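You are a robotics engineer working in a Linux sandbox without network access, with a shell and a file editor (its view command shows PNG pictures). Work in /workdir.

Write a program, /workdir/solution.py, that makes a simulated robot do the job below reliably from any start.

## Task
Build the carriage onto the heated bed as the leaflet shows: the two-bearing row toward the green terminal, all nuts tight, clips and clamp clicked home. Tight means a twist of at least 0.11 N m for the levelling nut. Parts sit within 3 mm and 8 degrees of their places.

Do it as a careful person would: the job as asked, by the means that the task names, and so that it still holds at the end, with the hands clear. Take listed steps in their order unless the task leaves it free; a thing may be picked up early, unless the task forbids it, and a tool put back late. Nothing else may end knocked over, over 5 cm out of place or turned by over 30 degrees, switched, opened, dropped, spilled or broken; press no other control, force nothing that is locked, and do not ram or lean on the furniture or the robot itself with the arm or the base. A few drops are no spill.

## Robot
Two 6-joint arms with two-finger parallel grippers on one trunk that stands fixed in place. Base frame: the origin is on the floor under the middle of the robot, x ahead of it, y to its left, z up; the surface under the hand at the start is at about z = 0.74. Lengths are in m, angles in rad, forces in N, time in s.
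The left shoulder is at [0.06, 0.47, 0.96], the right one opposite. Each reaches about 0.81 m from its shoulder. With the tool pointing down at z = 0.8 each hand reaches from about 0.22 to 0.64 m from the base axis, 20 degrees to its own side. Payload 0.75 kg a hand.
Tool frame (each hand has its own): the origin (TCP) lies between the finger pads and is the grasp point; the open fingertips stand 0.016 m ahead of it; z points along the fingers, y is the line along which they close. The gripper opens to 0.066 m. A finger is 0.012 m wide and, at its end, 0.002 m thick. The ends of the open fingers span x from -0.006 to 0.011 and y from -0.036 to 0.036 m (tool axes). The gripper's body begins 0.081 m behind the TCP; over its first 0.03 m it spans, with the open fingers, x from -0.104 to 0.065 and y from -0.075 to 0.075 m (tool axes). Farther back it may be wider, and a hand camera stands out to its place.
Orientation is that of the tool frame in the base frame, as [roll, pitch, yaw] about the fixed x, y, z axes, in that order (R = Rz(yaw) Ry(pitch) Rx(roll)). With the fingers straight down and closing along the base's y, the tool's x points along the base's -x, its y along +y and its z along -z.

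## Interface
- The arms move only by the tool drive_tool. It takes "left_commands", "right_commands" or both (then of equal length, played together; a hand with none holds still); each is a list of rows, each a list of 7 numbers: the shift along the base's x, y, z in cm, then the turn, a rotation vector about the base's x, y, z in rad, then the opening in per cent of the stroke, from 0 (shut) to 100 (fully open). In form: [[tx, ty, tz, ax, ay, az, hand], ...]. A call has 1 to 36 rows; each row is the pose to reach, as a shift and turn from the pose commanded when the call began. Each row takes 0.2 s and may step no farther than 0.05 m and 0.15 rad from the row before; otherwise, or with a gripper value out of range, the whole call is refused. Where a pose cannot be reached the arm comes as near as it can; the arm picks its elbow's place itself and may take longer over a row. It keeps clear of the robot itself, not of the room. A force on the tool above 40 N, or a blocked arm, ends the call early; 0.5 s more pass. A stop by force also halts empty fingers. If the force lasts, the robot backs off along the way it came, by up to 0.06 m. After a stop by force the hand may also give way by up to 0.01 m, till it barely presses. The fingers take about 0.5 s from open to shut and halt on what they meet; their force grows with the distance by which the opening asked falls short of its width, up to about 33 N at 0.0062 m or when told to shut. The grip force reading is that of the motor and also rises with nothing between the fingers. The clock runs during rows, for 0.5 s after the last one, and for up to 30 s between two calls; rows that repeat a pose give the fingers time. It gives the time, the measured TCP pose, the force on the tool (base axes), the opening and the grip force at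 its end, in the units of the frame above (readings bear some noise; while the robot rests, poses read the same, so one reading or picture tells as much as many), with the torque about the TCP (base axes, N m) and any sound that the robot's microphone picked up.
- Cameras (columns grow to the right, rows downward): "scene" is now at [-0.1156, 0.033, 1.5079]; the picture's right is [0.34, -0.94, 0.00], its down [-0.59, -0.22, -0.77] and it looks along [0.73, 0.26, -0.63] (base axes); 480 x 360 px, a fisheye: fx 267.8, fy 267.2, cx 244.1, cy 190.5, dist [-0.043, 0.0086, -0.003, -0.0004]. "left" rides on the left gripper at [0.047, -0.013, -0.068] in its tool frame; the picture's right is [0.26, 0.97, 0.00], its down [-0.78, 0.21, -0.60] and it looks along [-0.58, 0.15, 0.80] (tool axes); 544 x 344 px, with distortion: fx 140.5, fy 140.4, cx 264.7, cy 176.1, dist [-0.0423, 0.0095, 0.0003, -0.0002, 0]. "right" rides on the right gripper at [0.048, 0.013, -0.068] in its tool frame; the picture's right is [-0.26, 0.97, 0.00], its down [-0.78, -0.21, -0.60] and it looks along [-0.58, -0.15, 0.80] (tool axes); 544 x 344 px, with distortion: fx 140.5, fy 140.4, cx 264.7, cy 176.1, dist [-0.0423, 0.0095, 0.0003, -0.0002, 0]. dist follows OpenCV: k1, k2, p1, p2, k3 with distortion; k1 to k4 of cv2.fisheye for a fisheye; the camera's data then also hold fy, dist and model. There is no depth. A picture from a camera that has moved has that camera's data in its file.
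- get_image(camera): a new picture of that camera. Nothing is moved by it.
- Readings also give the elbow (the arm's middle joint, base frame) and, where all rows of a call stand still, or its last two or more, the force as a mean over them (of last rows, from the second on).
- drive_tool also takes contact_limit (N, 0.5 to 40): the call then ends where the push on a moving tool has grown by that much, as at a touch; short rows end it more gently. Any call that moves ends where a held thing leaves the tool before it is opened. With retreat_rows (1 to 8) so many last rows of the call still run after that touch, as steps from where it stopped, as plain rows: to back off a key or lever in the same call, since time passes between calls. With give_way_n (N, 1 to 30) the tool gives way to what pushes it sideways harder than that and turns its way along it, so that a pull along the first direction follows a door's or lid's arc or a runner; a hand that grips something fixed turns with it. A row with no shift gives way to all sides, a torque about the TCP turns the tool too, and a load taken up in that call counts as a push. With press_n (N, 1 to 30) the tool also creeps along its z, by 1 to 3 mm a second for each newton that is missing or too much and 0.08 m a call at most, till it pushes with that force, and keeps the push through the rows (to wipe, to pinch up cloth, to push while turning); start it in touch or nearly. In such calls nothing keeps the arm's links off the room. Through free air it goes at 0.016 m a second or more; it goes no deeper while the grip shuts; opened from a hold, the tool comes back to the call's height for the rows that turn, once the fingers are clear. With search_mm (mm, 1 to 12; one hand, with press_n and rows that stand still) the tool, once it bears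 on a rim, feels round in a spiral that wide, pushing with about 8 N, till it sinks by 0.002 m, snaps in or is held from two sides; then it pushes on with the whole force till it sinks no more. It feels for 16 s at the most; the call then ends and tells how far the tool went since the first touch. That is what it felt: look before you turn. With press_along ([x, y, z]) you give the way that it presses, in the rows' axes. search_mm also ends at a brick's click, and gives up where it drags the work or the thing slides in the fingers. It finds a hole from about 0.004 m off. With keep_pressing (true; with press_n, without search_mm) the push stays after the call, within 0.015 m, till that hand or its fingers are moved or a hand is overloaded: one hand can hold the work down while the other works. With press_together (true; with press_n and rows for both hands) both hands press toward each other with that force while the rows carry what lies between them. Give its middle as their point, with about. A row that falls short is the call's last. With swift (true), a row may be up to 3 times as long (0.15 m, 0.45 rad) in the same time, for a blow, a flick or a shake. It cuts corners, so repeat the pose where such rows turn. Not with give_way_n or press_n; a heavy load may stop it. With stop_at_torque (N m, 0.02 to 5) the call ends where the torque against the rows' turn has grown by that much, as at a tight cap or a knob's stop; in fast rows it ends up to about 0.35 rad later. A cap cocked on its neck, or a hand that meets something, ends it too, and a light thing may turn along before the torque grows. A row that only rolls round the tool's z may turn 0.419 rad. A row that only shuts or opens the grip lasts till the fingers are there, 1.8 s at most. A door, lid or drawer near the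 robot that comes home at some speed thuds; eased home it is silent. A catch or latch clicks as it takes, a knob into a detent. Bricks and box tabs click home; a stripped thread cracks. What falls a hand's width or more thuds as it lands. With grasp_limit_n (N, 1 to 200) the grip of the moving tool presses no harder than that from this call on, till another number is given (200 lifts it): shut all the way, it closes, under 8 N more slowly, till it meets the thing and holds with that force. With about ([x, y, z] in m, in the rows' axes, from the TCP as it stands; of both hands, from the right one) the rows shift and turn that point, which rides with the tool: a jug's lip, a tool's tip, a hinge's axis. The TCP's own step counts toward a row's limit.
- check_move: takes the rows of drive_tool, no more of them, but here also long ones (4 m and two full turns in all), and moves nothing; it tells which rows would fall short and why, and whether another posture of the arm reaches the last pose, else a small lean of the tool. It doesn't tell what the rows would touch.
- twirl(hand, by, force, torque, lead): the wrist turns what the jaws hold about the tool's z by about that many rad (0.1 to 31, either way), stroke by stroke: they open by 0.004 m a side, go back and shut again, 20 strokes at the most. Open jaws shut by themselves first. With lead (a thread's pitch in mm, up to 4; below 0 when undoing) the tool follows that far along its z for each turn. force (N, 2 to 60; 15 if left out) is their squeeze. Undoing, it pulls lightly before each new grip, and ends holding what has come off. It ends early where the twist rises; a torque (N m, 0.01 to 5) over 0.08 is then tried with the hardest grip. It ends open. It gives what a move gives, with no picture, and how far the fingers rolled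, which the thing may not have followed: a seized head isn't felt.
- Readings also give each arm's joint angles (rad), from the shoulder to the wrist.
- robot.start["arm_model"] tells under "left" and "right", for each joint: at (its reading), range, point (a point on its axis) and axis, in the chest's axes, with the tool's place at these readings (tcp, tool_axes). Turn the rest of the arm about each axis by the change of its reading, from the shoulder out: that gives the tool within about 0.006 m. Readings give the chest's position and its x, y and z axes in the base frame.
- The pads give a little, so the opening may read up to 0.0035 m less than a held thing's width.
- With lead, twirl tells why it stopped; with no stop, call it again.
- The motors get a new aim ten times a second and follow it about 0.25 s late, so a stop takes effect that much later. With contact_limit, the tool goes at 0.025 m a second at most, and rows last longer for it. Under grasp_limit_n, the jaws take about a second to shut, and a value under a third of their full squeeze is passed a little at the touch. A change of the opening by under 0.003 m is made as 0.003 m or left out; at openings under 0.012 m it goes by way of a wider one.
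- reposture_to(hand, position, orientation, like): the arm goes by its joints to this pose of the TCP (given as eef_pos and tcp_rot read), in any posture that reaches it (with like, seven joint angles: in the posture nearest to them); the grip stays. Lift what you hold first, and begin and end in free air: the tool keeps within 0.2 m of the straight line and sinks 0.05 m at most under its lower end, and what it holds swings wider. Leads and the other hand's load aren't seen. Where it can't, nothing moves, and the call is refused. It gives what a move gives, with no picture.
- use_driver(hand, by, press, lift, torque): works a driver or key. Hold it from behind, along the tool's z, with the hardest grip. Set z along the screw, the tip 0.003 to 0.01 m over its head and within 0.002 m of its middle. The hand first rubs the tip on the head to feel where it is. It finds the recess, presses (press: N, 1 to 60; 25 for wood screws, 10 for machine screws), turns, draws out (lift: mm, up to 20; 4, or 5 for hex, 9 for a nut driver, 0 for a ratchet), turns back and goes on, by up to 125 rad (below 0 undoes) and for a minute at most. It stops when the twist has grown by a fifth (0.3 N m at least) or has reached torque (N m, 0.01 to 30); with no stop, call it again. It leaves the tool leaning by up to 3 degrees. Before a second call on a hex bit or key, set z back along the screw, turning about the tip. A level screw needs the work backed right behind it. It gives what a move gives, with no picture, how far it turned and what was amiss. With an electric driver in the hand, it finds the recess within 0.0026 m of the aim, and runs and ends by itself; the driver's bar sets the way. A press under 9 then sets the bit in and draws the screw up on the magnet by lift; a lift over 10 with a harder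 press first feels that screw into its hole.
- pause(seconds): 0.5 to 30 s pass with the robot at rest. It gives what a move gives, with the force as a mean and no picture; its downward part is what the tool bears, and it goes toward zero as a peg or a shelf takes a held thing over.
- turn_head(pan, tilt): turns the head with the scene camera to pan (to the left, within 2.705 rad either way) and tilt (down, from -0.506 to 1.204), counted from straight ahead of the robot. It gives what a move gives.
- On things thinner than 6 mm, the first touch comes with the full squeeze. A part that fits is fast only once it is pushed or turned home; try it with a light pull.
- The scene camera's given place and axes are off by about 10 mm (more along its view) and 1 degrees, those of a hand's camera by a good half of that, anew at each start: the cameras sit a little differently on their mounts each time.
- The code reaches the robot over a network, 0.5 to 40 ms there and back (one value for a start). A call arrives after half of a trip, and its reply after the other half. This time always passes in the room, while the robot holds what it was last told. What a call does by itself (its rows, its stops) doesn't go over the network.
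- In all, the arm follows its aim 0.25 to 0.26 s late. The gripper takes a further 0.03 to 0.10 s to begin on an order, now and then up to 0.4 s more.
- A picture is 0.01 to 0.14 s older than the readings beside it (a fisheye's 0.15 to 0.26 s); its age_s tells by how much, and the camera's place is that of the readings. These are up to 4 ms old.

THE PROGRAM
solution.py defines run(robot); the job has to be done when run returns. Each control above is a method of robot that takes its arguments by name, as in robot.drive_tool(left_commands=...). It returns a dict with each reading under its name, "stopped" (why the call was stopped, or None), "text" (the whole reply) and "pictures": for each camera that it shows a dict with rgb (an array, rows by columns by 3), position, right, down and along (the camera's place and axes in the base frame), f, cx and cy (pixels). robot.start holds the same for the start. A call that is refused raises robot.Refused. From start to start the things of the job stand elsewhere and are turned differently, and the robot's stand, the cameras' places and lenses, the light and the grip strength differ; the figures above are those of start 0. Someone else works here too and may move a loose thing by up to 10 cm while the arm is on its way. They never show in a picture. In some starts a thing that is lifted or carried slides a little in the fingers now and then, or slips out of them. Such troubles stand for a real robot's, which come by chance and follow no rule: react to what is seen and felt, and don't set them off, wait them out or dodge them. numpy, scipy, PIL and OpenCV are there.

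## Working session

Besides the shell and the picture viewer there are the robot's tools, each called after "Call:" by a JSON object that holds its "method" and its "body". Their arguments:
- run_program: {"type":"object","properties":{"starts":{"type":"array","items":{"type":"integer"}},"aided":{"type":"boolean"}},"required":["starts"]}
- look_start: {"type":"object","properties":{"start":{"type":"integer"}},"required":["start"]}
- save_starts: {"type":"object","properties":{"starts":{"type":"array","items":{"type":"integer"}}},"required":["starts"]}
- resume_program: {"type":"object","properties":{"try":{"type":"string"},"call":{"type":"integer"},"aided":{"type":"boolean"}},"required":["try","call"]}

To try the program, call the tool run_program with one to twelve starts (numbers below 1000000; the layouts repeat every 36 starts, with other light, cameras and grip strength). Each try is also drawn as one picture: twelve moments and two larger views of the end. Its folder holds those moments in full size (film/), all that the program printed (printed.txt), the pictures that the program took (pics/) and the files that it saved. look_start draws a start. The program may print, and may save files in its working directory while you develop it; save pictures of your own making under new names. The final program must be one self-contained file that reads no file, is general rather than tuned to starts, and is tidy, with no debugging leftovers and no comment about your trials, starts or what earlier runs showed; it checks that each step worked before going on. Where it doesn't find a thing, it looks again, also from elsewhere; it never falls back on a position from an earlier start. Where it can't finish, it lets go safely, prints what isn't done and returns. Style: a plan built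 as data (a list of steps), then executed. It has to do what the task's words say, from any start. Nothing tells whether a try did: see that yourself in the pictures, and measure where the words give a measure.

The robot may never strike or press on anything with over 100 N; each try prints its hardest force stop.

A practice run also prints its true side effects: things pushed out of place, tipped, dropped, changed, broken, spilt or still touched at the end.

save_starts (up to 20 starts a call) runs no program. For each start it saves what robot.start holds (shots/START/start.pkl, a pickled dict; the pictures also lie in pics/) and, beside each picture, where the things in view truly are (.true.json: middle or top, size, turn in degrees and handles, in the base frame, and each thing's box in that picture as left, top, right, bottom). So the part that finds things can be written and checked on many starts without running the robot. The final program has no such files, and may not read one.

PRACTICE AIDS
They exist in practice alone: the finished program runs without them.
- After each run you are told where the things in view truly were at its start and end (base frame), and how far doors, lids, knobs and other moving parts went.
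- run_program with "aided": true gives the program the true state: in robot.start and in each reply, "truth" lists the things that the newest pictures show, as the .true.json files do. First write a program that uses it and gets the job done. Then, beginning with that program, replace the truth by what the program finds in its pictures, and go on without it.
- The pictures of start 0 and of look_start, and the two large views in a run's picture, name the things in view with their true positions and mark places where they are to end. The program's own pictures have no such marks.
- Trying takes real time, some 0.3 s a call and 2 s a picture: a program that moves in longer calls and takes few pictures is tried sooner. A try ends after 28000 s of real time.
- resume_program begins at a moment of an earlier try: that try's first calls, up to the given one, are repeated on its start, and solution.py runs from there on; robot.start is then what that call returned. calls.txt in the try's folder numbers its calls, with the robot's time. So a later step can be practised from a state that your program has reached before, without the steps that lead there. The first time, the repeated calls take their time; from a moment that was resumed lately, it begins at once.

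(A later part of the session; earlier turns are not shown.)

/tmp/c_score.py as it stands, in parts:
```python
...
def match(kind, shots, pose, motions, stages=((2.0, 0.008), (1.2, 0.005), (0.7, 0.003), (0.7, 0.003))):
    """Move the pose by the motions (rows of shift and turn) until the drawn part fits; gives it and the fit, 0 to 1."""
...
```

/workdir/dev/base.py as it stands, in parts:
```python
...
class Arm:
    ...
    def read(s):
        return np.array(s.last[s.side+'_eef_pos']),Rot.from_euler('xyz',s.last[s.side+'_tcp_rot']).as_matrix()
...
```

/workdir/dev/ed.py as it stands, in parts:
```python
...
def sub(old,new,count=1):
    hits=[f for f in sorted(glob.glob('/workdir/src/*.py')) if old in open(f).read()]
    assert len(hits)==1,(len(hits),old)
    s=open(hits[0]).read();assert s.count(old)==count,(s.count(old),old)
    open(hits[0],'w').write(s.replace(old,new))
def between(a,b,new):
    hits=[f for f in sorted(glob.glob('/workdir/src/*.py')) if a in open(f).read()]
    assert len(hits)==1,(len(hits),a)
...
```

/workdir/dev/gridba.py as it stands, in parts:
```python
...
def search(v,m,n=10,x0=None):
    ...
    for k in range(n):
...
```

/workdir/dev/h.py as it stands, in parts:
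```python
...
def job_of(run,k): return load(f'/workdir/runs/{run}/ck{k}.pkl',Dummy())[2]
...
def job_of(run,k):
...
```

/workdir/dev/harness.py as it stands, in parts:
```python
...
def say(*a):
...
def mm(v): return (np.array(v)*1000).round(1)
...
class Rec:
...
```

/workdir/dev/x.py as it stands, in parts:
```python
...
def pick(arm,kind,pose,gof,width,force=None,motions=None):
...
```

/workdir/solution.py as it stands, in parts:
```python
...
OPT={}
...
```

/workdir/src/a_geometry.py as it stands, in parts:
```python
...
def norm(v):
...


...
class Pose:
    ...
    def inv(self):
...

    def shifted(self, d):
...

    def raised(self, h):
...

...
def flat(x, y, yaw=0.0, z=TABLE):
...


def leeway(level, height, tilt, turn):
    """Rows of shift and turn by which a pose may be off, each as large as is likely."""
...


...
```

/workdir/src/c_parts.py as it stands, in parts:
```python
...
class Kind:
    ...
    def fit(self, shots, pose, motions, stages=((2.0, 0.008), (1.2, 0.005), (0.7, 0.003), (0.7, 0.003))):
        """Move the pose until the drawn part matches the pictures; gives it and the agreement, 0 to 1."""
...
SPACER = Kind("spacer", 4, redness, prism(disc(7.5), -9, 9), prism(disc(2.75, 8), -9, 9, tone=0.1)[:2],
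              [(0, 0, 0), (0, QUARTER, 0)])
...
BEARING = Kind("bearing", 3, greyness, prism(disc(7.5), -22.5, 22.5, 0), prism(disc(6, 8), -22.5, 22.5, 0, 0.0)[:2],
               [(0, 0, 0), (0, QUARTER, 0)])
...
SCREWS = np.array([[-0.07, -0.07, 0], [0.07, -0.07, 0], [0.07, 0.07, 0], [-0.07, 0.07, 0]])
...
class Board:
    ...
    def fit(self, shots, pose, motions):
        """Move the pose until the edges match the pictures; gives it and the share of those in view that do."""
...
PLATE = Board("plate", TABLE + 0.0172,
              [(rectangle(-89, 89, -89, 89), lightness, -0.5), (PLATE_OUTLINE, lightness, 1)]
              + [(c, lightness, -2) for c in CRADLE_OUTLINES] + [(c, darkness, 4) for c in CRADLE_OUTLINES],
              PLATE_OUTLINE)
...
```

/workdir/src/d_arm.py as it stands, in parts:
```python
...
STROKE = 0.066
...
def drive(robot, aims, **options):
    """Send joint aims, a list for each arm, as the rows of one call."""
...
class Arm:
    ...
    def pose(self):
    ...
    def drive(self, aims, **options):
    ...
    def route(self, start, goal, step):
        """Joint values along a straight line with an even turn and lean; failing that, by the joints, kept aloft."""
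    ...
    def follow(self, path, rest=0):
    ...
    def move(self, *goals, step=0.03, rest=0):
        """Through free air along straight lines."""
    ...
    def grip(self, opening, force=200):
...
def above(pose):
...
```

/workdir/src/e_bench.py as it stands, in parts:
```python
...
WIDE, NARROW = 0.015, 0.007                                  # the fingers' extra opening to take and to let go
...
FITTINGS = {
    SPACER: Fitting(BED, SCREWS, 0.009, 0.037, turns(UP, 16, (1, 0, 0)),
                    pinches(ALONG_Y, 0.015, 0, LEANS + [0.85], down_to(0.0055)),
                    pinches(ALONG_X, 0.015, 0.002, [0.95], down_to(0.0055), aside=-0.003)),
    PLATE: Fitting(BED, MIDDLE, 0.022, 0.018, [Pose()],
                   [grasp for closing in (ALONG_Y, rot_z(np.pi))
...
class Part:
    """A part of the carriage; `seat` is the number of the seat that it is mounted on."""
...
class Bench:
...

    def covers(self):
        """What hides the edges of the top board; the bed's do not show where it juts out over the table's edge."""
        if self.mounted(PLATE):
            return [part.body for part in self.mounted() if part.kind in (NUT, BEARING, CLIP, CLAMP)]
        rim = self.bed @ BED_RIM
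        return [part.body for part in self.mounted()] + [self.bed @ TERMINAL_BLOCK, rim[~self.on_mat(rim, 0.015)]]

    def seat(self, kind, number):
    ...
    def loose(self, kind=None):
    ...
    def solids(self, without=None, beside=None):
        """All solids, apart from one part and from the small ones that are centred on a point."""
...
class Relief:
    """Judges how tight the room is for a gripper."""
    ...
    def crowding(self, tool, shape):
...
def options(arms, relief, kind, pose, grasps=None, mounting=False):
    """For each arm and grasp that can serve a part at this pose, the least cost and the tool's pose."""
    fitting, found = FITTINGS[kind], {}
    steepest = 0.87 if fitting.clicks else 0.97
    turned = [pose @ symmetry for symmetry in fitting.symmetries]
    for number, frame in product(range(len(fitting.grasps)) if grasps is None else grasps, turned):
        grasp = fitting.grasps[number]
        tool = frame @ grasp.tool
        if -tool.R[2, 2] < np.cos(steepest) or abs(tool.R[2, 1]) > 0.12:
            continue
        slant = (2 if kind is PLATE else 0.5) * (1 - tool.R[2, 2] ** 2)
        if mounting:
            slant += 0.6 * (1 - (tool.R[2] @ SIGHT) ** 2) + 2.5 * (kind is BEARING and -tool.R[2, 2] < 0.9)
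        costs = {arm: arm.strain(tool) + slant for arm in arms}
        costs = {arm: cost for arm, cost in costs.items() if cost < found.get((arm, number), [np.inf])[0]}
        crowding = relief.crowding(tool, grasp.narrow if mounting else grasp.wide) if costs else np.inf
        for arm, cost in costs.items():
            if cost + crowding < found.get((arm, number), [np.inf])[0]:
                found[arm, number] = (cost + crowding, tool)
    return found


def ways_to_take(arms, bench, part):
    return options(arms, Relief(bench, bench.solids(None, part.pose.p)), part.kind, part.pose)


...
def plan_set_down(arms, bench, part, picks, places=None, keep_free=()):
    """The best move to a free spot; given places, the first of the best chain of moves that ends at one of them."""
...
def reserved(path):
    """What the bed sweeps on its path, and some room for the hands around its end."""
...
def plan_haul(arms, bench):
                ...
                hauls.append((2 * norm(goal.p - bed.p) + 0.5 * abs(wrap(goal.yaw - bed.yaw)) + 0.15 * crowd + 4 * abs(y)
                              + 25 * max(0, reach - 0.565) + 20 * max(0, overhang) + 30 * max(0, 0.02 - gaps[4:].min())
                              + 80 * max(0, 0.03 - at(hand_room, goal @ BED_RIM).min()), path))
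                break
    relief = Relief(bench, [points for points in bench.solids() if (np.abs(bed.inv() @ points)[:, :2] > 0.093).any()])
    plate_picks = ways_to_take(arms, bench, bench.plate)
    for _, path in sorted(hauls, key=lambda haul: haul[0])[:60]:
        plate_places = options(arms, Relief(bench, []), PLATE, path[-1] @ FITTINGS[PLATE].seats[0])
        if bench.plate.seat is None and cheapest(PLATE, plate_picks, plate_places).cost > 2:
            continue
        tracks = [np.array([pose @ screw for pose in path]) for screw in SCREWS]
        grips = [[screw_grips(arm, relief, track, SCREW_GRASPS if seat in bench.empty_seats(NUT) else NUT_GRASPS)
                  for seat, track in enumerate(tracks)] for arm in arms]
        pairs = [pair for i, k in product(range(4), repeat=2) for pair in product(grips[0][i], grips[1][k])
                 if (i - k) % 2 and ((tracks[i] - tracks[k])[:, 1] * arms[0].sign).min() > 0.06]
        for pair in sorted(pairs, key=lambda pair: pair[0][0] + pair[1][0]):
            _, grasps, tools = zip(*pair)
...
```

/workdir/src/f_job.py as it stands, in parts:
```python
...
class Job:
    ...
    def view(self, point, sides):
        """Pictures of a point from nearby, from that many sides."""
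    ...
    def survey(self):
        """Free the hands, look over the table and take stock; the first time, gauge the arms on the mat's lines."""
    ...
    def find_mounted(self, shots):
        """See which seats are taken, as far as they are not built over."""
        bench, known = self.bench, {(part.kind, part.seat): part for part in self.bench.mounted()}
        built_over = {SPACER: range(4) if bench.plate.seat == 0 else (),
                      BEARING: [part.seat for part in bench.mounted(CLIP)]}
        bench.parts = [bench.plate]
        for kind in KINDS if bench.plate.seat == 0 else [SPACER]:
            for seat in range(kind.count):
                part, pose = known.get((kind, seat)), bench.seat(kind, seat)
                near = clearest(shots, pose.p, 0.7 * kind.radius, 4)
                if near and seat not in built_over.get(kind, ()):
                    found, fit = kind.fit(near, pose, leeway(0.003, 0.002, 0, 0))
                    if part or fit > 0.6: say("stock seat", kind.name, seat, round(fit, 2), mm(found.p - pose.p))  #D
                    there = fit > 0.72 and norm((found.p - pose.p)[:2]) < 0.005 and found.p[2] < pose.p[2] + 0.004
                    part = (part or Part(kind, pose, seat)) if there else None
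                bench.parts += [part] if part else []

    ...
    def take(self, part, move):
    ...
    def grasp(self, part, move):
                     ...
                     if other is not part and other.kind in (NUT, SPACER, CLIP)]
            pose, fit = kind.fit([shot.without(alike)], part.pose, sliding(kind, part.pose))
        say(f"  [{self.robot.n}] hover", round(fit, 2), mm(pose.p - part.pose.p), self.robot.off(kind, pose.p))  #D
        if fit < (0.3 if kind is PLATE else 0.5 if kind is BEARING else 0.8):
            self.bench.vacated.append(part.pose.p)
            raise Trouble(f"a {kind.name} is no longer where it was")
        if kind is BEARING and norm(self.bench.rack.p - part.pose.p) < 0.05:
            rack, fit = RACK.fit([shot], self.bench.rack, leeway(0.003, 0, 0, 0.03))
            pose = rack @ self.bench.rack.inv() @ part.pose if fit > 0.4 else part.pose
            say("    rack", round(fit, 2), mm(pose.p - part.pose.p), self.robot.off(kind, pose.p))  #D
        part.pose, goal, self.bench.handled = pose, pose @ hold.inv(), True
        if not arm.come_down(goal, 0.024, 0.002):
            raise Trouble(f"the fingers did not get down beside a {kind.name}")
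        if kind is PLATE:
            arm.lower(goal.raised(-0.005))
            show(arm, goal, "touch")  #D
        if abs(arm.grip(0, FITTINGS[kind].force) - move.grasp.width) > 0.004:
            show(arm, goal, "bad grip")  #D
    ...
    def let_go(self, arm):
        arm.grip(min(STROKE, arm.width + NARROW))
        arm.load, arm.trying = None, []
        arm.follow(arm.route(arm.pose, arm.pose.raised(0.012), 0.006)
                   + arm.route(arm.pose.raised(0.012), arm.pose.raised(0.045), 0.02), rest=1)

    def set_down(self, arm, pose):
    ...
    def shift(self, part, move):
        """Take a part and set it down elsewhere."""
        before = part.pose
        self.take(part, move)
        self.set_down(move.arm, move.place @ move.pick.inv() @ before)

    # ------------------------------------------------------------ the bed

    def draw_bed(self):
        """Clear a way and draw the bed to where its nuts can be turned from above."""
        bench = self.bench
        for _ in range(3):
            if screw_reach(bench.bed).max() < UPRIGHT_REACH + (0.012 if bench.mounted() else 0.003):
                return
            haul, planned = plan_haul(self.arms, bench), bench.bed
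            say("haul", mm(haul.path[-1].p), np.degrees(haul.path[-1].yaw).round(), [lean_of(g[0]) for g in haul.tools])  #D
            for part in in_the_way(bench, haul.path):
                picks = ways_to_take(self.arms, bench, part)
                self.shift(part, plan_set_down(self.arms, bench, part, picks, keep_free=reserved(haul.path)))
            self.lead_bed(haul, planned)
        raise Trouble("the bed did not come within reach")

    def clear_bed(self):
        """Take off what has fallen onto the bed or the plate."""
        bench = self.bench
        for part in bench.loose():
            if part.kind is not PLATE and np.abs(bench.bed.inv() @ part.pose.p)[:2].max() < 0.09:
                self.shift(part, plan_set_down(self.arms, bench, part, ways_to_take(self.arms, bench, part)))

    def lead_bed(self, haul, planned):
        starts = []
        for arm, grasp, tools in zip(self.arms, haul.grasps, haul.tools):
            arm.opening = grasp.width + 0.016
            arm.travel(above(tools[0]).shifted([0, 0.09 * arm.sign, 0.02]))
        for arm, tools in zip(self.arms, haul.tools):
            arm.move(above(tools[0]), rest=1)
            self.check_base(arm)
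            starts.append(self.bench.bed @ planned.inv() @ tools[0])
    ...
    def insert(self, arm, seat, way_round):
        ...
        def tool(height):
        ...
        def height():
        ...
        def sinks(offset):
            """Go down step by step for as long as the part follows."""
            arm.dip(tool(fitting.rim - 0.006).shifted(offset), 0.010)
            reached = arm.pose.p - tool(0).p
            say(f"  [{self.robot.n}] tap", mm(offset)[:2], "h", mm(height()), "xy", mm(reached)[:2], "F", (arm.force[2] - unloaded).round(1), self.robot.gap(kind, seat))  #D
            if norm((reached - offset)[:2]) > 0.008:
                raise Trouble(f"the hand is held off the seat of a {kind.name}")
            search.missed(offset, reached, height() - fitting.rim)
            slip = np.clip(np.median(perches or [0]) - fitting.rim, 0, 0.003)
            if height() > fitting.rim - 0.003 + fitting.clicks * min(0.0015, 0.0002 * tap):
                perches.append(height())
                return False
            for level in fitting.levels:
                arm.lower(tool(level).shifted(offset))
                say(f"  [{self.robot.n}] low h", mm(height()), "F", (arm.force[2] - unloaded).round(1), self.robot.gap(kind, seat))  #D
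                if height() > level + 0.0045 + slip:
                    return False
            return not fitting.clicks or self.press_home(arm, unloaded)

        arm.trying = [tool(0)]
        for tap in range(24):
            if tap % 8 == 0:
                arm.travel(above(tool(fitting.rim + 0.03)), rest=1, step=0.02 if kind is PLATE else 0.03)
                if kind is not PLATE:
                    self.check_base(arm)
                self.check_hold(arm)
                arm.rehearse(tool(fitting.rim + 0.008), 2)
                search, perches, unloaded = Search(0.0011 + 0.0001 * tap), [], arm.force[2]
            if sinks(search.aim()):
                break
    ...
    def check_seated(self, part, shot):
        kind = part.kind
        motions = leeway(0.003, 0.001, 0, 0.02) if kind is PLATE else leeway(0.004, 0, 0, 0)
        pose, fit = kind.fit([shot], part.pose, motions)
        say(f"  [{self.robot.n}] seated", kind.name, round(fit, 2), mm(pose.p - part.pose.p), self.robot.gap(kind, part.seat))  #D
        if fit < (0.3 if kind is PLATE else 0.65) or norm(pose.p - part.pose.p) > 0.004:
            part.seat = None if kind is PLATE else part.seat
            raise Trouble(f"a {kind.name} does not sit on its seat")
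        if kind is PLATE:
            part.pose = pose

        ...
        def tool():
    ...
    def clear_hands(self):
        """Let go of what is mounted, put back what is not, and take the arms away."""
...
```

View /tmp/a.png

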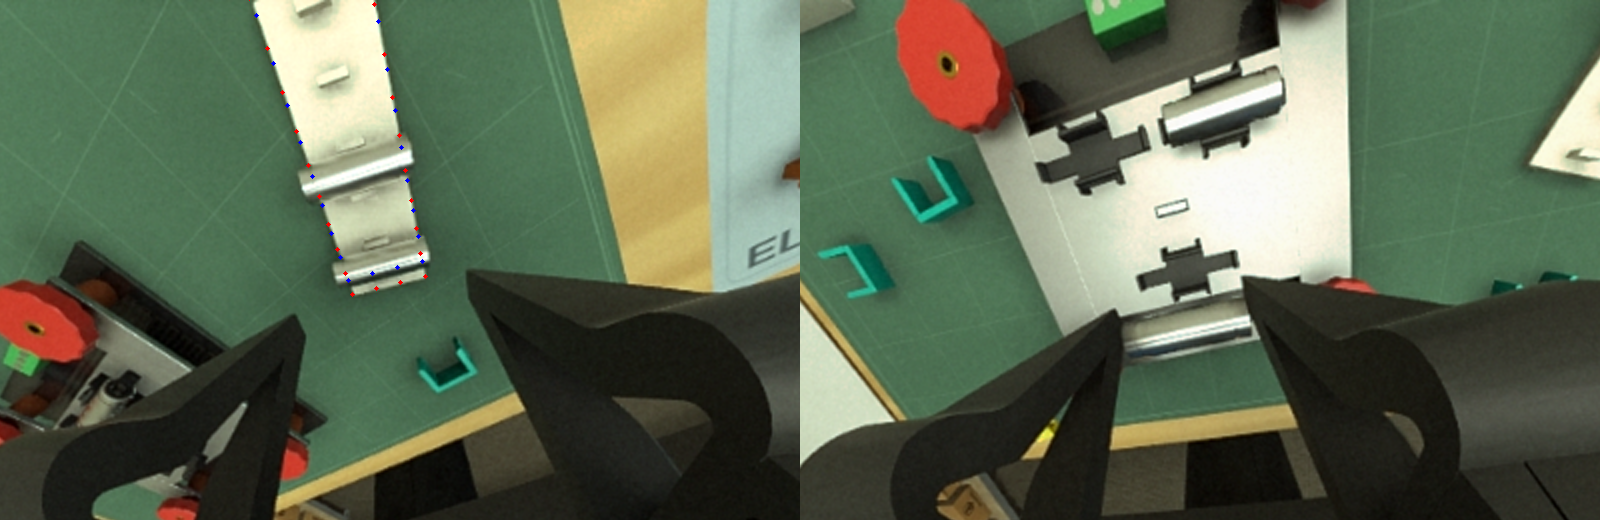

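```bash
cd /workdir && cp -r src src_bak6 && cat build.py && sed -n 1,200p dev/harness.py && cat dev/ed.py
```

```text
import sys,glob,base64,re
# build.py final | build.py [ck=file] [last=N] [strict=1]
src='\n\n\n'.join(open(f).read().strip('\n') for f in sorted(glob.glob('/workdir/src/*.py')))+'\n'
if sys.argv[1:]==['final']:
    src=re.sub(r'#F ','',''.join(l for l in src.splitlines(True) if not l.rstrip().endswith('#D')))
else:
    o=dict(a.split('=') for a in sys.argv[1:]);ck=o.pop('ck',None);extra=o.pop('x',None)
    src+='\n\nOPT=%r\nCK=%r\n'%({k:int(v) for k,v in o.items()},base64.b64encode(open(ck,'rb').read()) if ck else None)+open('/workdir/dev/harness.py').read()
    if extra: src+=open(extra).read()
open('/workdir/solution.py','w').write(src)
compile(src,'solution.py','exec')
# ---- development harness
import pickle, time, os, io, base64, traceback
np.set_printoptions(precision=4, suppress=True, linewidth=200, legacy='1.25')
def say(*a):
    with open('say.txt','a') as f: print(*a,file=f)
def mm(v): return (np.array(v)*1000).round(1)
def lean_of(T): return round(float(np.arccos(min(1,-T.R[2,2]))*np.sign(-T.R[2,0])),2)
def show(arm,goal,tag=''):
    P=arm.pose; say(f'  [{arm.robot.n}] {tag} {arm.side[0]} miss',mm(goal.p-P.p),np.degrees(norm(vector_of(goal.R@P.R.T))).round(1),'F',arm.force,'w',arm.width)
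def _make(name): return object.__new__(globals()[name])
def _tuple(name,v): return globals()[name](*v)
SINGLE=['SPACER','NUT','BEARING','CLIP','CLAMP','BED','PLATE','RACK']
CLASSES=['Pose','Arm','Job','Bench','Part','Calibration','Shot']
def freeze(o):
    class P(pickle.Pickler):
        def persistent_id(s,x):
            if type(x).__name__=='Rec': return 'robot'
            for n in SINGLE+CLASSES+['_make']:
                if x is globals()[n]: return n
        def reducer_override(s,x):
            if type(x).__name__ in CLASSES:
                d=dict(x.__dict__)
                if type(x).__name__=='Shot':
                    d['rgb']=x.rgb.astype(np.float16);d.pop('ridges',None)
                return _make,(type(x).__name__,),d
            return NotImplemented
    b=io.BytesIO();P(b).dump(o);return b.getvalue()
def thaw(b,robot=None):
    class U(pickle.Unpickler):
        def persistent_load(s,n): return robot if n=='robot' else globals()[n]
    return U(io.BytesIO(b)).load()
NAMES={'spacer':'spacer','nut':'nut','bearing':'linear bearing','clip':'clip','clamp':'clamp','bed':'bed','plate':'plate','rack':'zzz'}
REC=[]
class Rec:
    def __init__(s, robot):
        REC.append(s)
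        s.r=robot; s.start=robot.start; s.Refused=robot.Refused; s.log=[]; s.n=0; s.truth=robot.start.get('truth') or []; s.t0=time.time()
        s.first=0; s.last=OPT.get('last',99); s.strict=OPT.get('strict',0); s.job=None; s.clock=0
    def __getattr__(s, name):
        if name.startswith('__'): raise AttributeError(name)
        def call(**kw):
            r=getattr(s.r,name)(**kw); s.n+=1
            if r.get('truth'): s.truth=r['truth']
            s.clock=r.get('clock',s.clock)
            if name=='get_image' and s.job and s.job.bench and kw['camera']!='scene':
                arm=[a for a in s.job.arms if a.side==kw['camera']][0]
                s.log.append((s.n,kw['camera'],arm.joints,arm.width,r['pictures'][kw['camera']],r.get('truth')))
            return r
        return call
    def restored(s):
        if not CK: return None
        s.n,s.first,job=thaw(base64.b64decode(CK),s)
        for a in job.arms: a.take(s.start); a.__dict__.setdefault('adrift',False); a.__dict__.setdefault('failed',[]); a.__dict__.setdefault('trying',[])
        for p in job.bench.parts: p.__dict__.setdefault('turned',0.0);p.__dict__.setdefault('stiff',False)
        job.bench.__dict__.setdefault('clutter',np.zeros(Map.X.shape,np.float32))
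        return job
    def checkpoint(s,job,number,title):
        if number<=s.__dict__.get('top',-1): return
        s.top=number; s.job=job; open(f'ck{number}.pkl','wb').write(freeze((s.n,number,job))); say(f'== {number} {title} call {s.n} t {s.clock:.0f} real {time.time()-s.t0:.0f}'); s.flush()
    def keep(s,name,o): open(name+'.pkl','wb').write(freeze(o))
    def flush(s):
        with open('looks.pkl','ab') as f:
            for l in s.log: pickle.dump(l,f)
        s.log=[]
    def save(s):
        s.flush(); say(f'END call {s.n} t {s.clock:.0f} real {time.time()-s.t0:.0f}')
    def near(s,name,p):
        t=[t for t in s.truth if t['name'].endswith(NAMES[name])]
        return min(t,key=lambda t:norm(np.array(t['centre'])-p)) if t else None
    def off(s,kind,p):
        t=s.near(kind.name,p)
        return '' if not t else 'T'+str(((np.array(t['centre'])-p)*1000).round().astype(int))+(f"t{t['tilt']}" if t['tilt'] else '')
    def askew(s,kind,pose):
        t=s.near(kind.name,pose.p)
        return None if not t else round(float(np.degrees(wrap(np.arctan2(-pose.R[1,2],-pose.R[0,2])-np.radians(t['yaw']+90)))))
    def gap(s,kind,seat):
        b=s.near('bed',np.zeros(3))
        if not b: return ''
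        f=FITTINGS[kind];S=flat(*b['centre'][:2],np.radians(b['yaw']),BED.top+(0.022 if f.base is PLATE else 0))@f.seats[seat]
        t=s.near(kind.name,S.p)
        return '' if not t else 'G'+str(((np.array(t['centre'])-S.p)*1000).round().astype(int))+f" t{t['tilt']} y{t['yaw']:.0f}"

_run=run
def run(robot):
    try: _run(robot)
    except Exception:
        say(traceback.format_exc()); print('CRASH',traceback.format_exc().splitlines()[-1])
        if REC: REC[-1].save()
import glob
def sub(old,new,count=1):
    hits=[f for f in sorted(glob.glob('/workdir/src/*.py')) if old in open(f).read()]
    assert len(hits)==1,(len(hits),old)
    s=open(hits[0]).read();assert s.count(old)==count,(s.count(old),old)
    open(hits[0],'w').write(s.replace(old,new))
def between(a,b,new):
    hits=[f for f in sorted(glob.glob('/workdir/src/*.py')) if a in open(f).read()]
    assert len(hits)==1,(len(hits),a)
    s=open(hits[0]).read();assert s.count(a)==1,a;i=s.index(a);k=s.index(b,i+1)
    open(hits[0],'w').write(s[:i]+new+s[k:])
```

```bash
cd /workdir && cat > /tmp/ss.py <<'E'
import re,glob,numpy as np,collections
D=collections.defaultdict(list)
for f in sorted(glob.glob('runs/049*/say.txt')+glob.glob('runs/05*/say.txt')):
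    for l in open(f):
        m=re.match(r'stock seat (\w+) (\d) (\S+)',l)
        if m: D['seat '+m[1]].append((float(m[3]),f.split('/')[1]))
        m=re.search(r'seated (\w+) (\S+)',l)
        if m: D['seated '+m[1]].append((float(m[2]),f.split('/')[1]))
        m=re.search(r'\] hold (\w+) (\S+)',l)
        if m: D['hold '+m[1]].append((float(m[2]),f.split('/')[1]))
        m=re.match(r'stock rack (\S+)',l)
        if m: D['rack'].append((float(m[1]),f.split('/')[1]))
for k,v in sorted(D.items()):
    v.sort();a=np.array([x[0] for x in v])
    print(k,len(v),np.histogram(a,[-9,.3,.4,.5,.6,.65,.7,.75,.8,.85,.9,1.01])[0],[(x,r[:3]+r[9:]) for x,r in v if .45<x<.78][:12])
E
python3 /tmp/ss.py
```

```text
hold clamp 49 [ 0  0  0  0  0  0  0  0  0  0 49] []
hold clip 131 [  0   0   0   0   0   0   0   0   0   0 131] []
hold nut 185 [  0   0   0   0   0   0   0   0   0   0 185] []
hold plate 48 [ 0  1  0  2  2  3  3  9  5  3 20] [(0.56, '054150'), (0.58, '05081'), (0.6, '04940'), (0.62, '054148'), (0.67, '05085'), (0.69, '04935'), (0.69, '053138'), (0.71, '04934'), (0.73, '04932'), (0.73, '053122'), (0.75, '04947'), (0.75, '05074')]
hold spacer 199 [  0   0   1   0   0   0   0   0   3   0 195] []
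rack 348 [ 73   0   0   0   0   0   0   2  16  96 161] [(0.75, '05077')]
seat bearing 51 [ 0  0  0  1  0  0  1  7 10 32  0] [(0.53, '054134'), (0.74, '05073'), (0.75, '05073'), (0.75, '05073'), (0.76, '05073'), (0.77, '054145'), (0.77, '054145')]
seat clamp 43 [ 0  0  0  0  0  0  0  0  0  0 43] []
seat clip 143 [  0   0   0   0   0   0   0   0   0   0 143] []
seat nut 323 [  1   0   0   0   0   0   0   0   0   0 322] []
seat spacer 57 [ 1  0  0  2  0  2  4  7  4 36  1] [(0.53, '054152'), (0.57, '054152'), (0.69, '053134'), (0.69, '053134'), (0.7, '053134'), (0.71, '054152'), (0.72, '053134'), (0.72, '054152'), (0.75, '054152'), (0.75, '054152'), (0.76, '054152'), (0.76, '054152')]
seated bearing 122 [ 0  0  0  1  0  0  1 21 50 26 23] [(0.55, '054134'), (0.74, '05095'), (0.75, '05075'), (0.75, '05075'), (0.75, '054134'), (0.76, '04951'), (0.76, '04951'), (0.76, '054153'), (0.77, '04929'), (0.77, '04934'), (0.77, '04947')]
seated clamp 43 [ 0  0  0  0  0  0  0  0  0  1 42] []
seated clip 129 [  0   0   0   0   0   0   0   0   0   0 129] []
seated nut 181 [  1   0   0   0   0   0   0   0   0   0 180] []
seated plate 45 [ 0  0  0  3  4  6  4  6  8  1 13] [(0.5, '054145'), (0.57, '05073'), (0.59, '054134'), (0.6, '04942'), (0.6, '053125'), (0.62, '04931'), (0.64, '054150'), (0.65, '04929'), (0.65, '04933'), (0.65, '05085'), (0.67, '054147'), (0.69, '053138')]
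seated spacer 189 [  0   0   1   0   0   0   0   1  40 116  31] [(0.46, '053134')]
```

```bash
cd /workdir && grep -n "stock seat spacer\|seated spacer\|TROUBLE" runs/053_start134/say.txt | head -24 | cut -c1-110; grep -n "board plate\|take plate\|seated plate\|hover.*T" runs/045_start30/say.txt | sed -n 1,40p | grep -A3 "board plate\|take plate" | cut -c1-120 | head -20
```

```text
51:  [174] seated spacer 0.86 [-0.4 -0.8  0. ] G[-1 -1  1] t0 y46
62:  [192] seated spacer 0.85 [-0.5 -0.2  0. ] G[0 0 1] t0 y124
74:  [216] seated spacer 0.86 [0.1 0.1 0. ] G[-1  0  1] t0 y-101
90:  [243] seated spacer 0.46 [0.1 9.1 0. ] G[-1 10  1] t0 y14
91:TROUBLE [243] put on spacer 4: a spacer does not sit on its seat
95:stock seat spacer 0 0.69 [-0.   7.4  6.6]
96:stock seat spacer 1 0.87 [-0.9 -0.8  0.8]
97:stock seat spacer 2 0.88 [-0.3  0.1  0.1]
98:stock seat spacer 3 0.86 [-0.1  0.4  0.6]
111:TROUBLE [332] put on spacer 4: the fingers did not get down beside a spacer
115:stock seat spacer 0 0.7 [-0.2  7.5  6.4]
116:stock seat spacer 1 0.87 [-1.  -0.7  0.8]
117:stock seat spacer 2 0.88 [-0.3  0.1  0.3]
118:stock seat spacer 3 0.86 [-0.2  0.5  0.8]
130:TROUBLE [420] put on spacer 4: a spacer is no longer where it was
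134:stock seat spacer 0 0.72 [-0.2  7.4  6.3]
135:stock seat spacer 1 0.87 [-0.5 -0.7  1.2]
136:stock seat spacer 2 0.88 [0.  0.1 0.7]
137:stock seat spacer 3 0.87 [-0.2  0.5  0.6]
149:TROUBLE [515] put on spacer 4: no way was found to move a spacer
153:stock seat spacer 0 0.69 [-0.3  7.2  6.8]
154:stock seat spacer 1 0.87 [-0.8 -0.6  1.1]
155:stock seat spacer 2 0.88 [-0.4  0.1  0.5]
156:stock seat spacer 3 0.86 [-0.3  0.6  0.6]
4:board plate [0.86] 0.86 [516.7 198.4 757.2] T[-6  7  5]
18:  [107] hover 0.0 [0. 0. 0.] T[46 54  0]
21:board plate [0.84] 0.84 [516.6 198.4 757.2] T[-6  7  5]
34:  [213] hover 0.97 [-1.  -0.1  0. ] T[-4  5  0]
38:  [225] hover 0.96 [-0.4  0.   0. ] T[-4  5  0]t90
42:  [238] hover 0.99 [-1.  -0.5  0. ] T[-3  5  0]t90
--
105:[362] take plate left [516.6 198.4 757.2] 0.43 leans -0.1 -0.1
106:  [365] hover 0.88 [ 0.4 -0.2  0. ] T[-6  7  5]
113:board plate [0.23, 0.93] 0.93 [475.4 140.8 757.2] T[-5  6  5]
128:[477] take plate left [475.4 140.8 757.2] 0.83 leans -0.1 -0.1
129:  [480] hover 0.88 [-0.  -0.1  0. ] T[-5  6  5]
136:  [494] seated plate 0.85 [ 0.2  0.4 -0.7] G[0 1 5] t0 y96
139:  [499] hover 0.98 [ 0.8 -0.1  0. ] T[-3  7 -1]
--
318:board plate [0.83] 0.83 [377.  -18.3 765. ] T[-4  5  5]
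332:  [928] hover 0.89 [-0.1 -0.4  0. ] T[-2  7  0]t90
342:  [947] hover 0.9 [-0.8 -0.4  0. ] T[-2  6  0]t90
352:  [965] hover 0.98 [-0.3  0.3  0. ] T[-6  5  0]t90
```

```bash
cd /workdir && cat > /tmp/t1.py <<'E'
exec(open('/workdir/dev/h.py').read())
j=job_of('054_start152',7);b=j.bench
rel=Relief(b,b.solids(None,b.plate.pose.p))
print([round(float(rel.crowding(b.plate.pose@g.tool,g.wide)),2) for g in FITTINGS[PLATE].grasps])
rel=Relief(b,b.solids(b.plate))
print([round(float(rel.crowding(b.plate.pose@g.tool,g.wide)),2) for g in FITTINGS[PLATE].grasps])
E
python3 /tmp/t1.py; sed -n '/^def leeway/,/^def /p' src/*.py | head -20
```

```text
[0.61, 0.51, 0.43, 0.37, 0.33, 0.3, 0.3, 0.33, 0.3, 0.3, 0.3, 0.3, 0.3, 0.75, 0.46, 0.3, 0.3, 0.33, 0.3, 0.3, 0.33, 0.39, 0.46, 0.56, 0.66, 0.3]
[0.0, 0.0, 0.0, 0.0, 0.0, 0.0, 0.0, 0.0, 0.0, 0.0, 0.0, 0.0, 0.0, 0.45, 0.16, 0.0, 0.0, 0.0, 0.0, 0.0, 0.0, 0.0, 0.0, 0.0, 0.0, 0.0]
def leeway(level, height, tilt, turn):
    """Rows of shift and turn by which a pose may be off, each as large as is likely."""
    sizes = np.array([level, level, height, tilt, tilt, turn], float)
    return np.diag(sizes)[sizes > 0]


def nudged(pose, motion):
```

```bash
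cd /workdir && cat > /tmp/e1.py <<'E'
exec(open('/workdir/dev/ed.py').read())
sub('''            pose = rack @ self.bench.rack.inv() @ part.pose if fit > 0.4 else part.pose
''','''            racked = rack @ self.bench.rack.inv() @ part.pose
            pose = racked if fit > 0.4 and norm(racked.p - part.pose.p) < norm(pose.p - part.pose.p) + 0.003 else pose
''')
sub('''            if height() > fitting.rim - 0.003 + fitting.clicks * min(0.0015, 0.0002 * tap):
''','''            beside = kind is BEARING and norm(reached[:2]) > 0.004
            if beside or height() > fitting.rim - 0.003 + fitting.clicks * min(0.0015, 0.0002 * tap):
''')
sub("        for tap in range(24):\n","        for tap in range(8 if kind is BEARING else 24):\n")
sub('''        arm.grip(min(STROKE, arm.width + NARROW))
        arm.load, arm.trying = None, []
        arm.follow(arm.route(arm.pose, arm.pose.raised(0.012), 0.006)
                   + arm.route(arm.pose.raised(0.012), arm.pose.raised(0.045), 0.02), rest=1)
''','''        """Open the fingers and, in the same call, rise from the part."""
        here, opening = arm.pose, [arm.aim] * 3
        aims = arm.aims(arm.route(here, here.raised(0.012), 0.006)
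                        + arm.route(here.raised(0.012), here.raised(0.045), 0.02))
        arm.opening, arm.load, arm.trying = min(STROKE, arm.width + NARROW), None, []
        arm.drive(opening + aims + aims[-1:], grasp_limit_n=200)
''')
sub('''        built_over = {SPACER: range(4) if bench.plate.seat == 0 else (),
''','''        built_over = {SPACER: range(4) if bench.plate.seat == 0 or bench.plate_astray() else (),
''')
sub('''                    there = fit > 0.72 and norm((found.p - pose.p)[:2]) < 0.005 and found.p[2] < pose.p[2] + 0.004
                    part = (part or Part(kind, pose, seat)) if there else None
''','''                    there = norm((found.p - pose.p)[:2]) < 0.005 and found.p[2] < pose.p[2] + 0.004
                    part = (part or Part(kind, pose, seat)) if there and fit > (0.64 if part else 0.72) else None
''')
sub('''            part.seat = None if kind is PLATE else part.seat
''','''            part.seat = None
''')
sub('''    def covers(self):
''','''    def plate_astray(self):
        """Whether the plate has come to lie on the bed, but not on its seat."""
        over_a_screw = np.abs(self.plate.pose.inv() @ (self.bed @ SCREWS))[:, :2].max(1).min() < 0.1
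        return self.plate.seat is None and over_a_screw and norm(self.plate.pose.p - self.rest.p) > 0.02

    def covers(self):
''')
between('''    def clear_bed(self):''','''    def lead_bed(''','''    def clear_bed(self):
        """Take off what has fallen onto the bed or the plate."""
        bench = self.bench
        if bench.plate_astray():
            self.put_aside(bench.plate)
            self.survey()
        for part in bench.loose():
            if part.kind is not PLATE and np.abs(bench.bed.inv() @ part.pose.p)[:2].max() < 0.09:
                self.put_aside(part)

''')
sub('''                picks = ways_to_take(self.arms, bench, part)
                self.shift(part, plan_set_down(self.arms, bench, part, picks, keep_free=reserved(haul.path)))
''','''                self.put_aside(part, reserved(haul.path))
''')
sub('''        self.set_down(move.arm, move.place @ move.pick.inv() @ before)
''','''        self.set_down(move.arm, move.place @ move.pick.inv() @ before)

    def put_aside(self, part, keep_free=()):
        picks = ways_to_take(self.arms, self.bench, part)
        self.shift(part, plan_set_down(self.arms, self.bench, part, picks, keep_free=keep_free))
''')
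sub("Relief(bench, bench.solids(None, part.pose.p)), part.kind","Relief(bench, bench.solids(part, part.pose.p)), part.kind")
sub("plate_picks, plate_places).cost > 2:","plate_picks, plate_places).cost > 1.7:")
sub("abs(tool.R[2, 1]) > 0.12:","abs(tool.R[2, 1]) > (0.3 if kind is PLATE else 0.12):")
E
python3 /tmp/e1.py && cat > /tmp/x1.py <<'E'

_rest=Rec.restored
def _restored(s):
    job=_rest(s)
    s.n=OPT['call'];s.first=0
    for a in job.arms:
        a.adrift=True;a.aim=a.joints.copy();a.opening=0 if a.width<0.003 else a.width
    job.bench.handled=True
    return job
Rec.restored=_restored
E
cp /tmp/x1.py dev/x_after.py; python3 build.py ck=runs/054_start152/ck7.pkl call=349 last=9 x=dev/x_after.py
```

```text
(no output)
```

Call:
{"method": "resume_program", "body": {"try": "054_start152", "call": 349, "aided": true}}

```text
start 152: the program ran to its end; ended at 937 s after 210 calls; force stops 0; side effects: none; picture: runs/055_start152/film.png
truly, at the start (base frame, m): heated bed middle [0.532, -0.033, 0.76], turned -91.0 degrees; carriage plate middle [0.502, 0.178, 0.762], turned -99.0 degrees; silicone spacer middle [0.326, 0.093, 0.749], turned 106.0 degrees; silicone spacer middle [0.398, 0.032, 0.749], turned -126.0 degrees; silicone spacer middle [0.303, 0.022, 0.749], turned 169.0 degrees; silicone spacer middle [0.355, 0.253, 0.749], turned -98.0 degrees; linear bearing middle [0.268, -0.228, 0.752], turned -157.0 degrees; linear bearing middle [0.305, -0.212, 0.752], turned -157.0 degrees; linear bearing middle [0.342, -0.197, 0.752], turned -157.0 degrees; levelling nut middle [0.429, -0.227, 0.748], turned -28.0 degrees; levelling nut middle [0.37, -0.295, 0.748], turned -1.0 degrees; levelling nut middle [0.569,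 -0.271, 0.748], turned -110.0 degrees; levelling nut middle [0.586, -0.183, 0.748], turned 10.0 degrees; bearing clip middle [0.342, 0.155, 0.747], turned -57.0 degrees; bearing clip middle [0.391, -0.107, 0.747], turned 62.0 degrees; bearing clip middle [0.262, -0.103, 0.747], turned 165.0 degrees
truly, at the end (base frame, m): heated bed middle [0.375, -0.023, 0.76], turned -85.0 degrees; carriage plate middle [0.376, -0.023, 0.77], turned -85.0 degrees; silicone spacer middle [0.439, 0.053, 0.753], turned 112.0 degrees; linear bearing middle [0.268, -0.228, 0.752], turned -157.0 degrees; linear bearing middle [0.305, -0.212, 0.752], turned -157.0 degrees; linear bearing middle [0.342, -0.197, 0.752], turned -157.0 degrees; levelling nut middle [0.312, -0.099, 0.779], turned 0.0 degrees; levelling nut middle [0.37, -0.295, 0.748], turned -1.0 degrees; levelling nut middle [0.569, -0.271, 0.748], turned -110.0 degrees; bearing clip middle [0.342, 0.155, 0.747], turned -57.0 degrees; bearing clip middle [0.503, -0.234, 0.747], turned -61.0 degrees; belt clamp middle [0.313, 0.229, 0.746], turned -153.0 degrees; bearing cradle middle [0.305, -0.212, 0.745], turned -67.0 degrees; green stepper driver middle [0.37, -0.375, 0.746], turned -99.0 degrees; white stepper driver middle [0.43, -0.375, 0.746], turned -78.0 degrees; carriage rest middle [0.503, 0.178, 0.747], turned -99.0 degrees
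```

```bash
cd /workdir && grep -v "^stock [cnr]" runs/055_start152/say.txt | sed 's/  */ /g; s/\[ /[/g' | cut -c1-130 | head -60
```

```text
== 0 look over the table call 349 t 0 real 0
board rack [0.75] 0.75 [309.3 -208.3 744.5] 
board plate [0.0, 0.23, 0.72] 0.72 [387.5 2.3 765. ] T[-2 -5 5]
board bed [0.75] 0.75 [377.6 -18.4 743. ] T[-3 -5 17]
== 1 draw the bed within reach call 426 t 694 real 131
== 2 clear the bed of stray parts call 426 t 694 real 131
[428] take plate left [387.5 2.3 765. ] 0.9 leans -0.0 -0.0
 [431] hover 1.0 [0.2 0.1 0. ] T[-3 -5 5]
 [432] down l miss [0.8 1.2 -0.2] 0.4 F [-0.2 -1.7 3.5] w 0.0145
 [433] touch l miss [0.4 1.3 0.1] 0.4 F [3.4 -5.1 10.4] w 0.0143
 [438] set down l miss [-0.5 1.6 -0.8] 0.2 F [0.6 -1.1 1.2] w 0.0046
board rack [0.73] 0.73 [309.3 -208.3 744.5] 
board plate [0.89] 0.89 [503.3 182. 757.2] T[0 -6 5]
board bed [0.83] 0.83 [377.7 -18.6 743. ] T[-3 -4 17]
stock seat spacer 0 0.85 [0. 0.3 0.4]
stock seat spacer 1 0.87 [-0.5 -0.1 0.8]
stock seat spacer 2 0.87 [-0.4 -0.9 0.3]
stock seat spacer 3 0.86 [-0. 0.2 0.2]
== 3 put on spacer 1 call 516 t 841 real 297
== 4 put on spacer 2 call 516 t 841 real 297
== 5 put on spacer 3 call 516 t 841 real 297
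== 6 put on spacer 4 call 516 t 841 real 297
== 7 put on the plate call 516 t 841 real 297
 [520] base bed 0 [12 22] 0.92 [0.4 0.1 0. ] -0.16 T[-3 -4 17]
[520] take plate left [503.3 182. 757.2] 0.13 leans -0.1 -0.1
 [524] hover 0.94 [0.4 -0.4 0. ] T[-1 -6 5]
 [525] down l miss [-0.7 -0.8 -1.2] 0.3 F [0.5 -1.6 3.1] w 0.0152
 [526] touch l miss [-0.8 -0.8 -0.1] 0.4 F [-4.9 3.6 7.8] w 0.0152
 [531] hold plate 0.93 [0.4 -0.5 -0.7] w 0.0046 T[-3 -4 5]
 [534] tap [0. 0.] h 9.8 xy [0.4 0.2] F -0.7 G[0 1 15] t1 y-85
 [535] low h 4.8 F -0.4 G[1 0 10] t1 y-85
 [536] low h -0.3 F 1.3 G[1 0 5] t0 y-85
 [538] seated plate 0.81 [0.6 -0.2 -0.5] G[1 0 5] t0 y-85
== 8 put on nut 1 call 538 t 906 real 349
[540] take nut right [432.9 -221.9 748.5] 0.09 leans -0.2 -0.2
 [543] hover 0.99 [-0.3 -0.2 0. ] T[-4 -5 -1]
 [544] down r miss [-0.1 -0.2 -1.1] 0.3 F [1.9 0.1 1.9] w 0.0536
 [551] base plate 1.2 [18 21] 0.67 [-0.1 0.2 0. ] 0.1 T[-3 -4 6]
 [552] hold nut 0.99 [-0.6 -0.6 0.2] w 0.0386 T[-2 -4 0]t1
 [555] tap [0. 0.] h 8.8 xy [0.9 0.3] F 7.6 G[3 1 9] t1 y0
 [556] tap [-1.4 -0.4] h 3.9 xy [-1.4 -0.6] F -0.7 G[1 0 4] t1 y0
 [557] low h -0.2 F 3.4 G[1 0 0] t0 y0
 [559] seated nut 0.99 [-1.2 -0.4 0. ] G[1 0 0] t0 y0
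== 9 put on nut 2 call 559 t 936 real 385
END call 559 t 936 real 385
```

```bash
cd /workdir && cat dev/x_after.py > dev/x_drop.py && cat >> dev/x_drop.py <<'E'
_r2=Rec.restored
def _restored2(s):
    job=_r2(s);b=job.bench
    job.clear_hands()
    b.plate.pose=PLATE.fit(job.view(np.array([0.3875,0.0022,0.765]),2),flat(0.3875,0.0022,b.bed.yaw,0.765),leeway(0.01,0,0,0.2))[0]
    say('plate',mm(b.plate.pose.p),np.degrees(b.plate.pose.yaw))
    move=plan_set_down(job.arms,b,b.plate,ways_to_take(job.arms,b,b.plate))
    job.take(b.plate,move)
    a=move.arm
    a.move(above(a.pose).shifted([OPT['dx']/1000,OPT['dy']/1000,0]))
    try: a.grip(0.02)
    except Trouble as t: say(t)
    s.pause(seconds=1)
    a.load=None
    b.plate.pose=b.rest
    return job
Rec.restored=_restored2
E
python3 build.py ck=runs/054_start152/ck7.pkl call=349 last=8 dx=60 dy=105 x=dev/x_drop.py
```

```text
(no output)
```

Call:
{"method": "resume_program", "body": {"try": "054_start152", "call": 349, "aided": true}}

```text
start 152: the program ran to its end; ended at 602 s after 13 calls; force stops 0; side effects: none; picture: runs/056_start152/film.png
truly, at the start (base frame, m): heated bed middle [0.532, -0.033, 0.76], turned -91.0 degrees; carriage plate middle [0.502, 0.178, 0.762], turned -99.0 degrees; silicone spacer middle [0.326, 0.093, 0.749], turned 106.0 degrees; silicone spacer middle [0.398, 0.032, 0.749], turned -126.0 degrees; silicone spacer middle [0.303, 0.022, 0.749], turned 169.0 degrees; silicone spacer middle [0.355, 0.253, 0.749], turned -98.0 degrees; linear bearing middle [0.268, -0.228, 0.752], turned -157.0 degrees; linear bearing middle [0.305, -0.212, 0.752], turned -157.0 degrees; linear bearing middle [0.342, -0.197, 0.752], turned -157.0 degrees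; levelling nut middle [0.429, -0.227, 0.748], turned -28.0 degrees; levelling nut middle [0.37, -0.295, 0.748], turned -1.0 degrees; levelling nut middle [0.569, -0.271, 0.748], turned -110.0 degrees; levelling nut middle [0.586, -0.183, 0.748], turned 10.0 degrees; bearing clip middle [0.342, 0.155, 0.747], turned -57.0 degrees; bearing clip middle [0.391, -0.107, 0.747], turned 62.0 degrees; bearing clip middle [0.262, -0.103, 0.747], turned 165.0 degrees
truly, at the end (base frame, m): heated bed middle [0.375, -0.023, 0.76], turned -85.0 degrees; carriage plate middle [0.372, -0.022, 0.788], turned -85.0 degrees; silicone spacer middle [0.299, 0.04, 0.753], turned 114.0 degrees; silicone spacer middle [0.311, -0.1, 0.753], turned 126.0 degrees; linear bearing middle [0.268, -0.228, 0.752], turned -157.0 degrees; linear bearing middle [0.305, -0.212, 0.752], turned -157.0 degrees; linear bearing middle [0.342, -0.197, 0.752], turned -157.0 degrees; levelling nut middle [0.429, -0.227, 0.748], turned -28.0 degrees; levelling nut middle [0.37, -0.295, 0.748], turned -1.0 degrees; levelling nut middle [0.569, -0.271, 0.748], turned -110.0 degrees; levelling nut middle [0.586, -0.183, 0.748], turned 10.0 degrees; bearing clip middle [0.342, 0.155, 0.747], turned -57.0 degrees; belt clamp middle [0.313, 0.229, 0.746], turned -153.0 degrees; carriage rest middle [0.503, 0.177, 0.747], turned -99.0 degrees; bearing cradle middle [0.305, -0.212, 0.745], turned -67.0 degrees; orange terminal block middle [0.305, -0.375, 0.75], turned -97.0 degrees
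CRASH <run_path>.Trouble: a plate is no longer where it was
```

```bash
cd /workdir; grep -v "^stock [cnr]" runs/056_start152/say.txt | sed 's/  */ /g; s/\[ /[/g' | cut -c1-130 | head -60
```

```text
plate [385.1 1.9 765. ] -87.38884822153099
[359] take plate left [385.1 1.9 765. ] 0.9 leans -0.0 -0.0
 [362] hover 0.1 [-5.3 4.9 0. ] T[-8 -29 23]
Traceback (most recent call last):
 File "solution.py", line 2177, in run
 try: _run(robot)
 ~~~~^^^^^^^
 File "solution.py", line 2063, in run
 job, failures, number = robot.restored() or Job(robot), Counter(), robot.first #D
 ~~~~~~~~~~~~~~^^
 File "solution.py", line 2198, in _restored2
 job.take(b.plate,move)
 ~~~~~~~~^^^^^^^^^^^^^^
 File "solution.py", line 1719, in take
 self.grasp(part, move)
 ~~~~~~~~~~^^^^^^^^^^^^
 File "solution.py", line 1740, in grasp
 raise Trouble(f"a {kind.name} is no longer where it was")
<run_path>.Trouble: a plate is no longer where it was

END call 362 t 602 real 18
```

```bash
cd /workdir && python3 - <<'E'
s=open('dev/x_drop.py').read()
i=s.index("    job.clear_hands()");k=s.index("    say('plate'")
open('dev/x_drop.py','w').write(s[:i]+"    job.survey()\n"+s[k:])
E
python3 build.py ck=runs/054_start152/ck7.pkl call=349 last=8 dx=60 dy=105 x=dev/x_drop.py
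```

```text
(no output)
```

Call:
{"method": "resume_program", "body": {"try": "054_start152", "call": 349, "aided": true}}

```text
start 152: the program ran to its end; ended at 1118 s after 300 calls; force stops 0; side effects: none; picture: runs/057_start152/film.png
truly, at the start (base frame, m): heated bed middle [0.532, -0.033, 0.76], turned -91.0 degrees; carriage plate middle [0.502, 0.178, 0.762], turned -99.0 degrees; silicone spacer middle [0.326, 0.093, 0.749], turned 106.0 degrees; silicone spacer middle [0.398, 0.032, 0.749], turned -126.0 degrees; silicone spacer middle [0.303, 0.022, 0.749], turned 169.0 degrees; silicone spacer middle [0.355, 0.253, 0.749], turned -98.0 degrees; linear bearing middle [0.268, -0.228, 0.752], turned -157.0 degrees; linear bearing middle [0.305, -0.212, 0.752], turned -157.0 degrees; linear bearing middle [0.342, -0.197, 0.752], turned -157.0 degrees; levelling nut middle [0.429, -0.227, 0.748], turned -28.0 degrees; levelling nut middle [0.37, -0.295, 0.748], turned -1.0 degrees; levelling nut middle [0.569, -0.271, 0.748], turned -110.0 degrees; levelling nut middle [0.586, -0.183, 0.748], turned 10.0 degrees; bearing clip middle [0.342, 0.155, 0.747], turned -57.0 degrees; bearing clip middle [0.391, -0.107, 0.747], turned 62.0 degrees; bearing clip middle [0.262, -0.103, 0.747], turned 165.0 degrees
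truly, at the end (base frame, m): heated bed middle [0.375, -0.023, 0.76], turned -85.0 degrees; carriage plate middle [0.375, -0.023, 0.77], turned -84.0 degrees; silicone spacer middle [0.299, 0.04, 0.753], turned 114.0 degrees; silicone spacer middle [0.311, -0.1, 0.753], turned 126.0 degrees; silicone spacer middle [0.439, 0.053, 0.753], turned 112.0 degrees; linear bearing middle [0.268, -0.228, 0.752], turned -157.0 degrees; linear bearing middle [0.305, -0.212, 0.752], turned -157.0 degrees; linear bearing middle [0.342, -0.197, 0.752], turned -157.0 degrees; levelling nut middle [0.429, -0.227, 0.748], turned -28.0 degrees; levelling nut middle [0.37, -0.295, 0.748], turned -1.0 degrees; levelling nut middle [0.569, -0.271, 0.748], turned -110.0 degrees; levelling nut middle [0.586, -0.183, 0.748], turned 10.0 degrees; bearing clip middle [0.343, 0.155, 0.747], turned 19.0 degrees; belt clamp middle [0.313, 0.229, 0.746], turned -153.0 degrees; bearing cradle middle [0.305, -0.212, 0.745], turned -67.0 degrees; orange terminal block middle [0.305, -0.375, 0.75], turned -97.0 degrees
```

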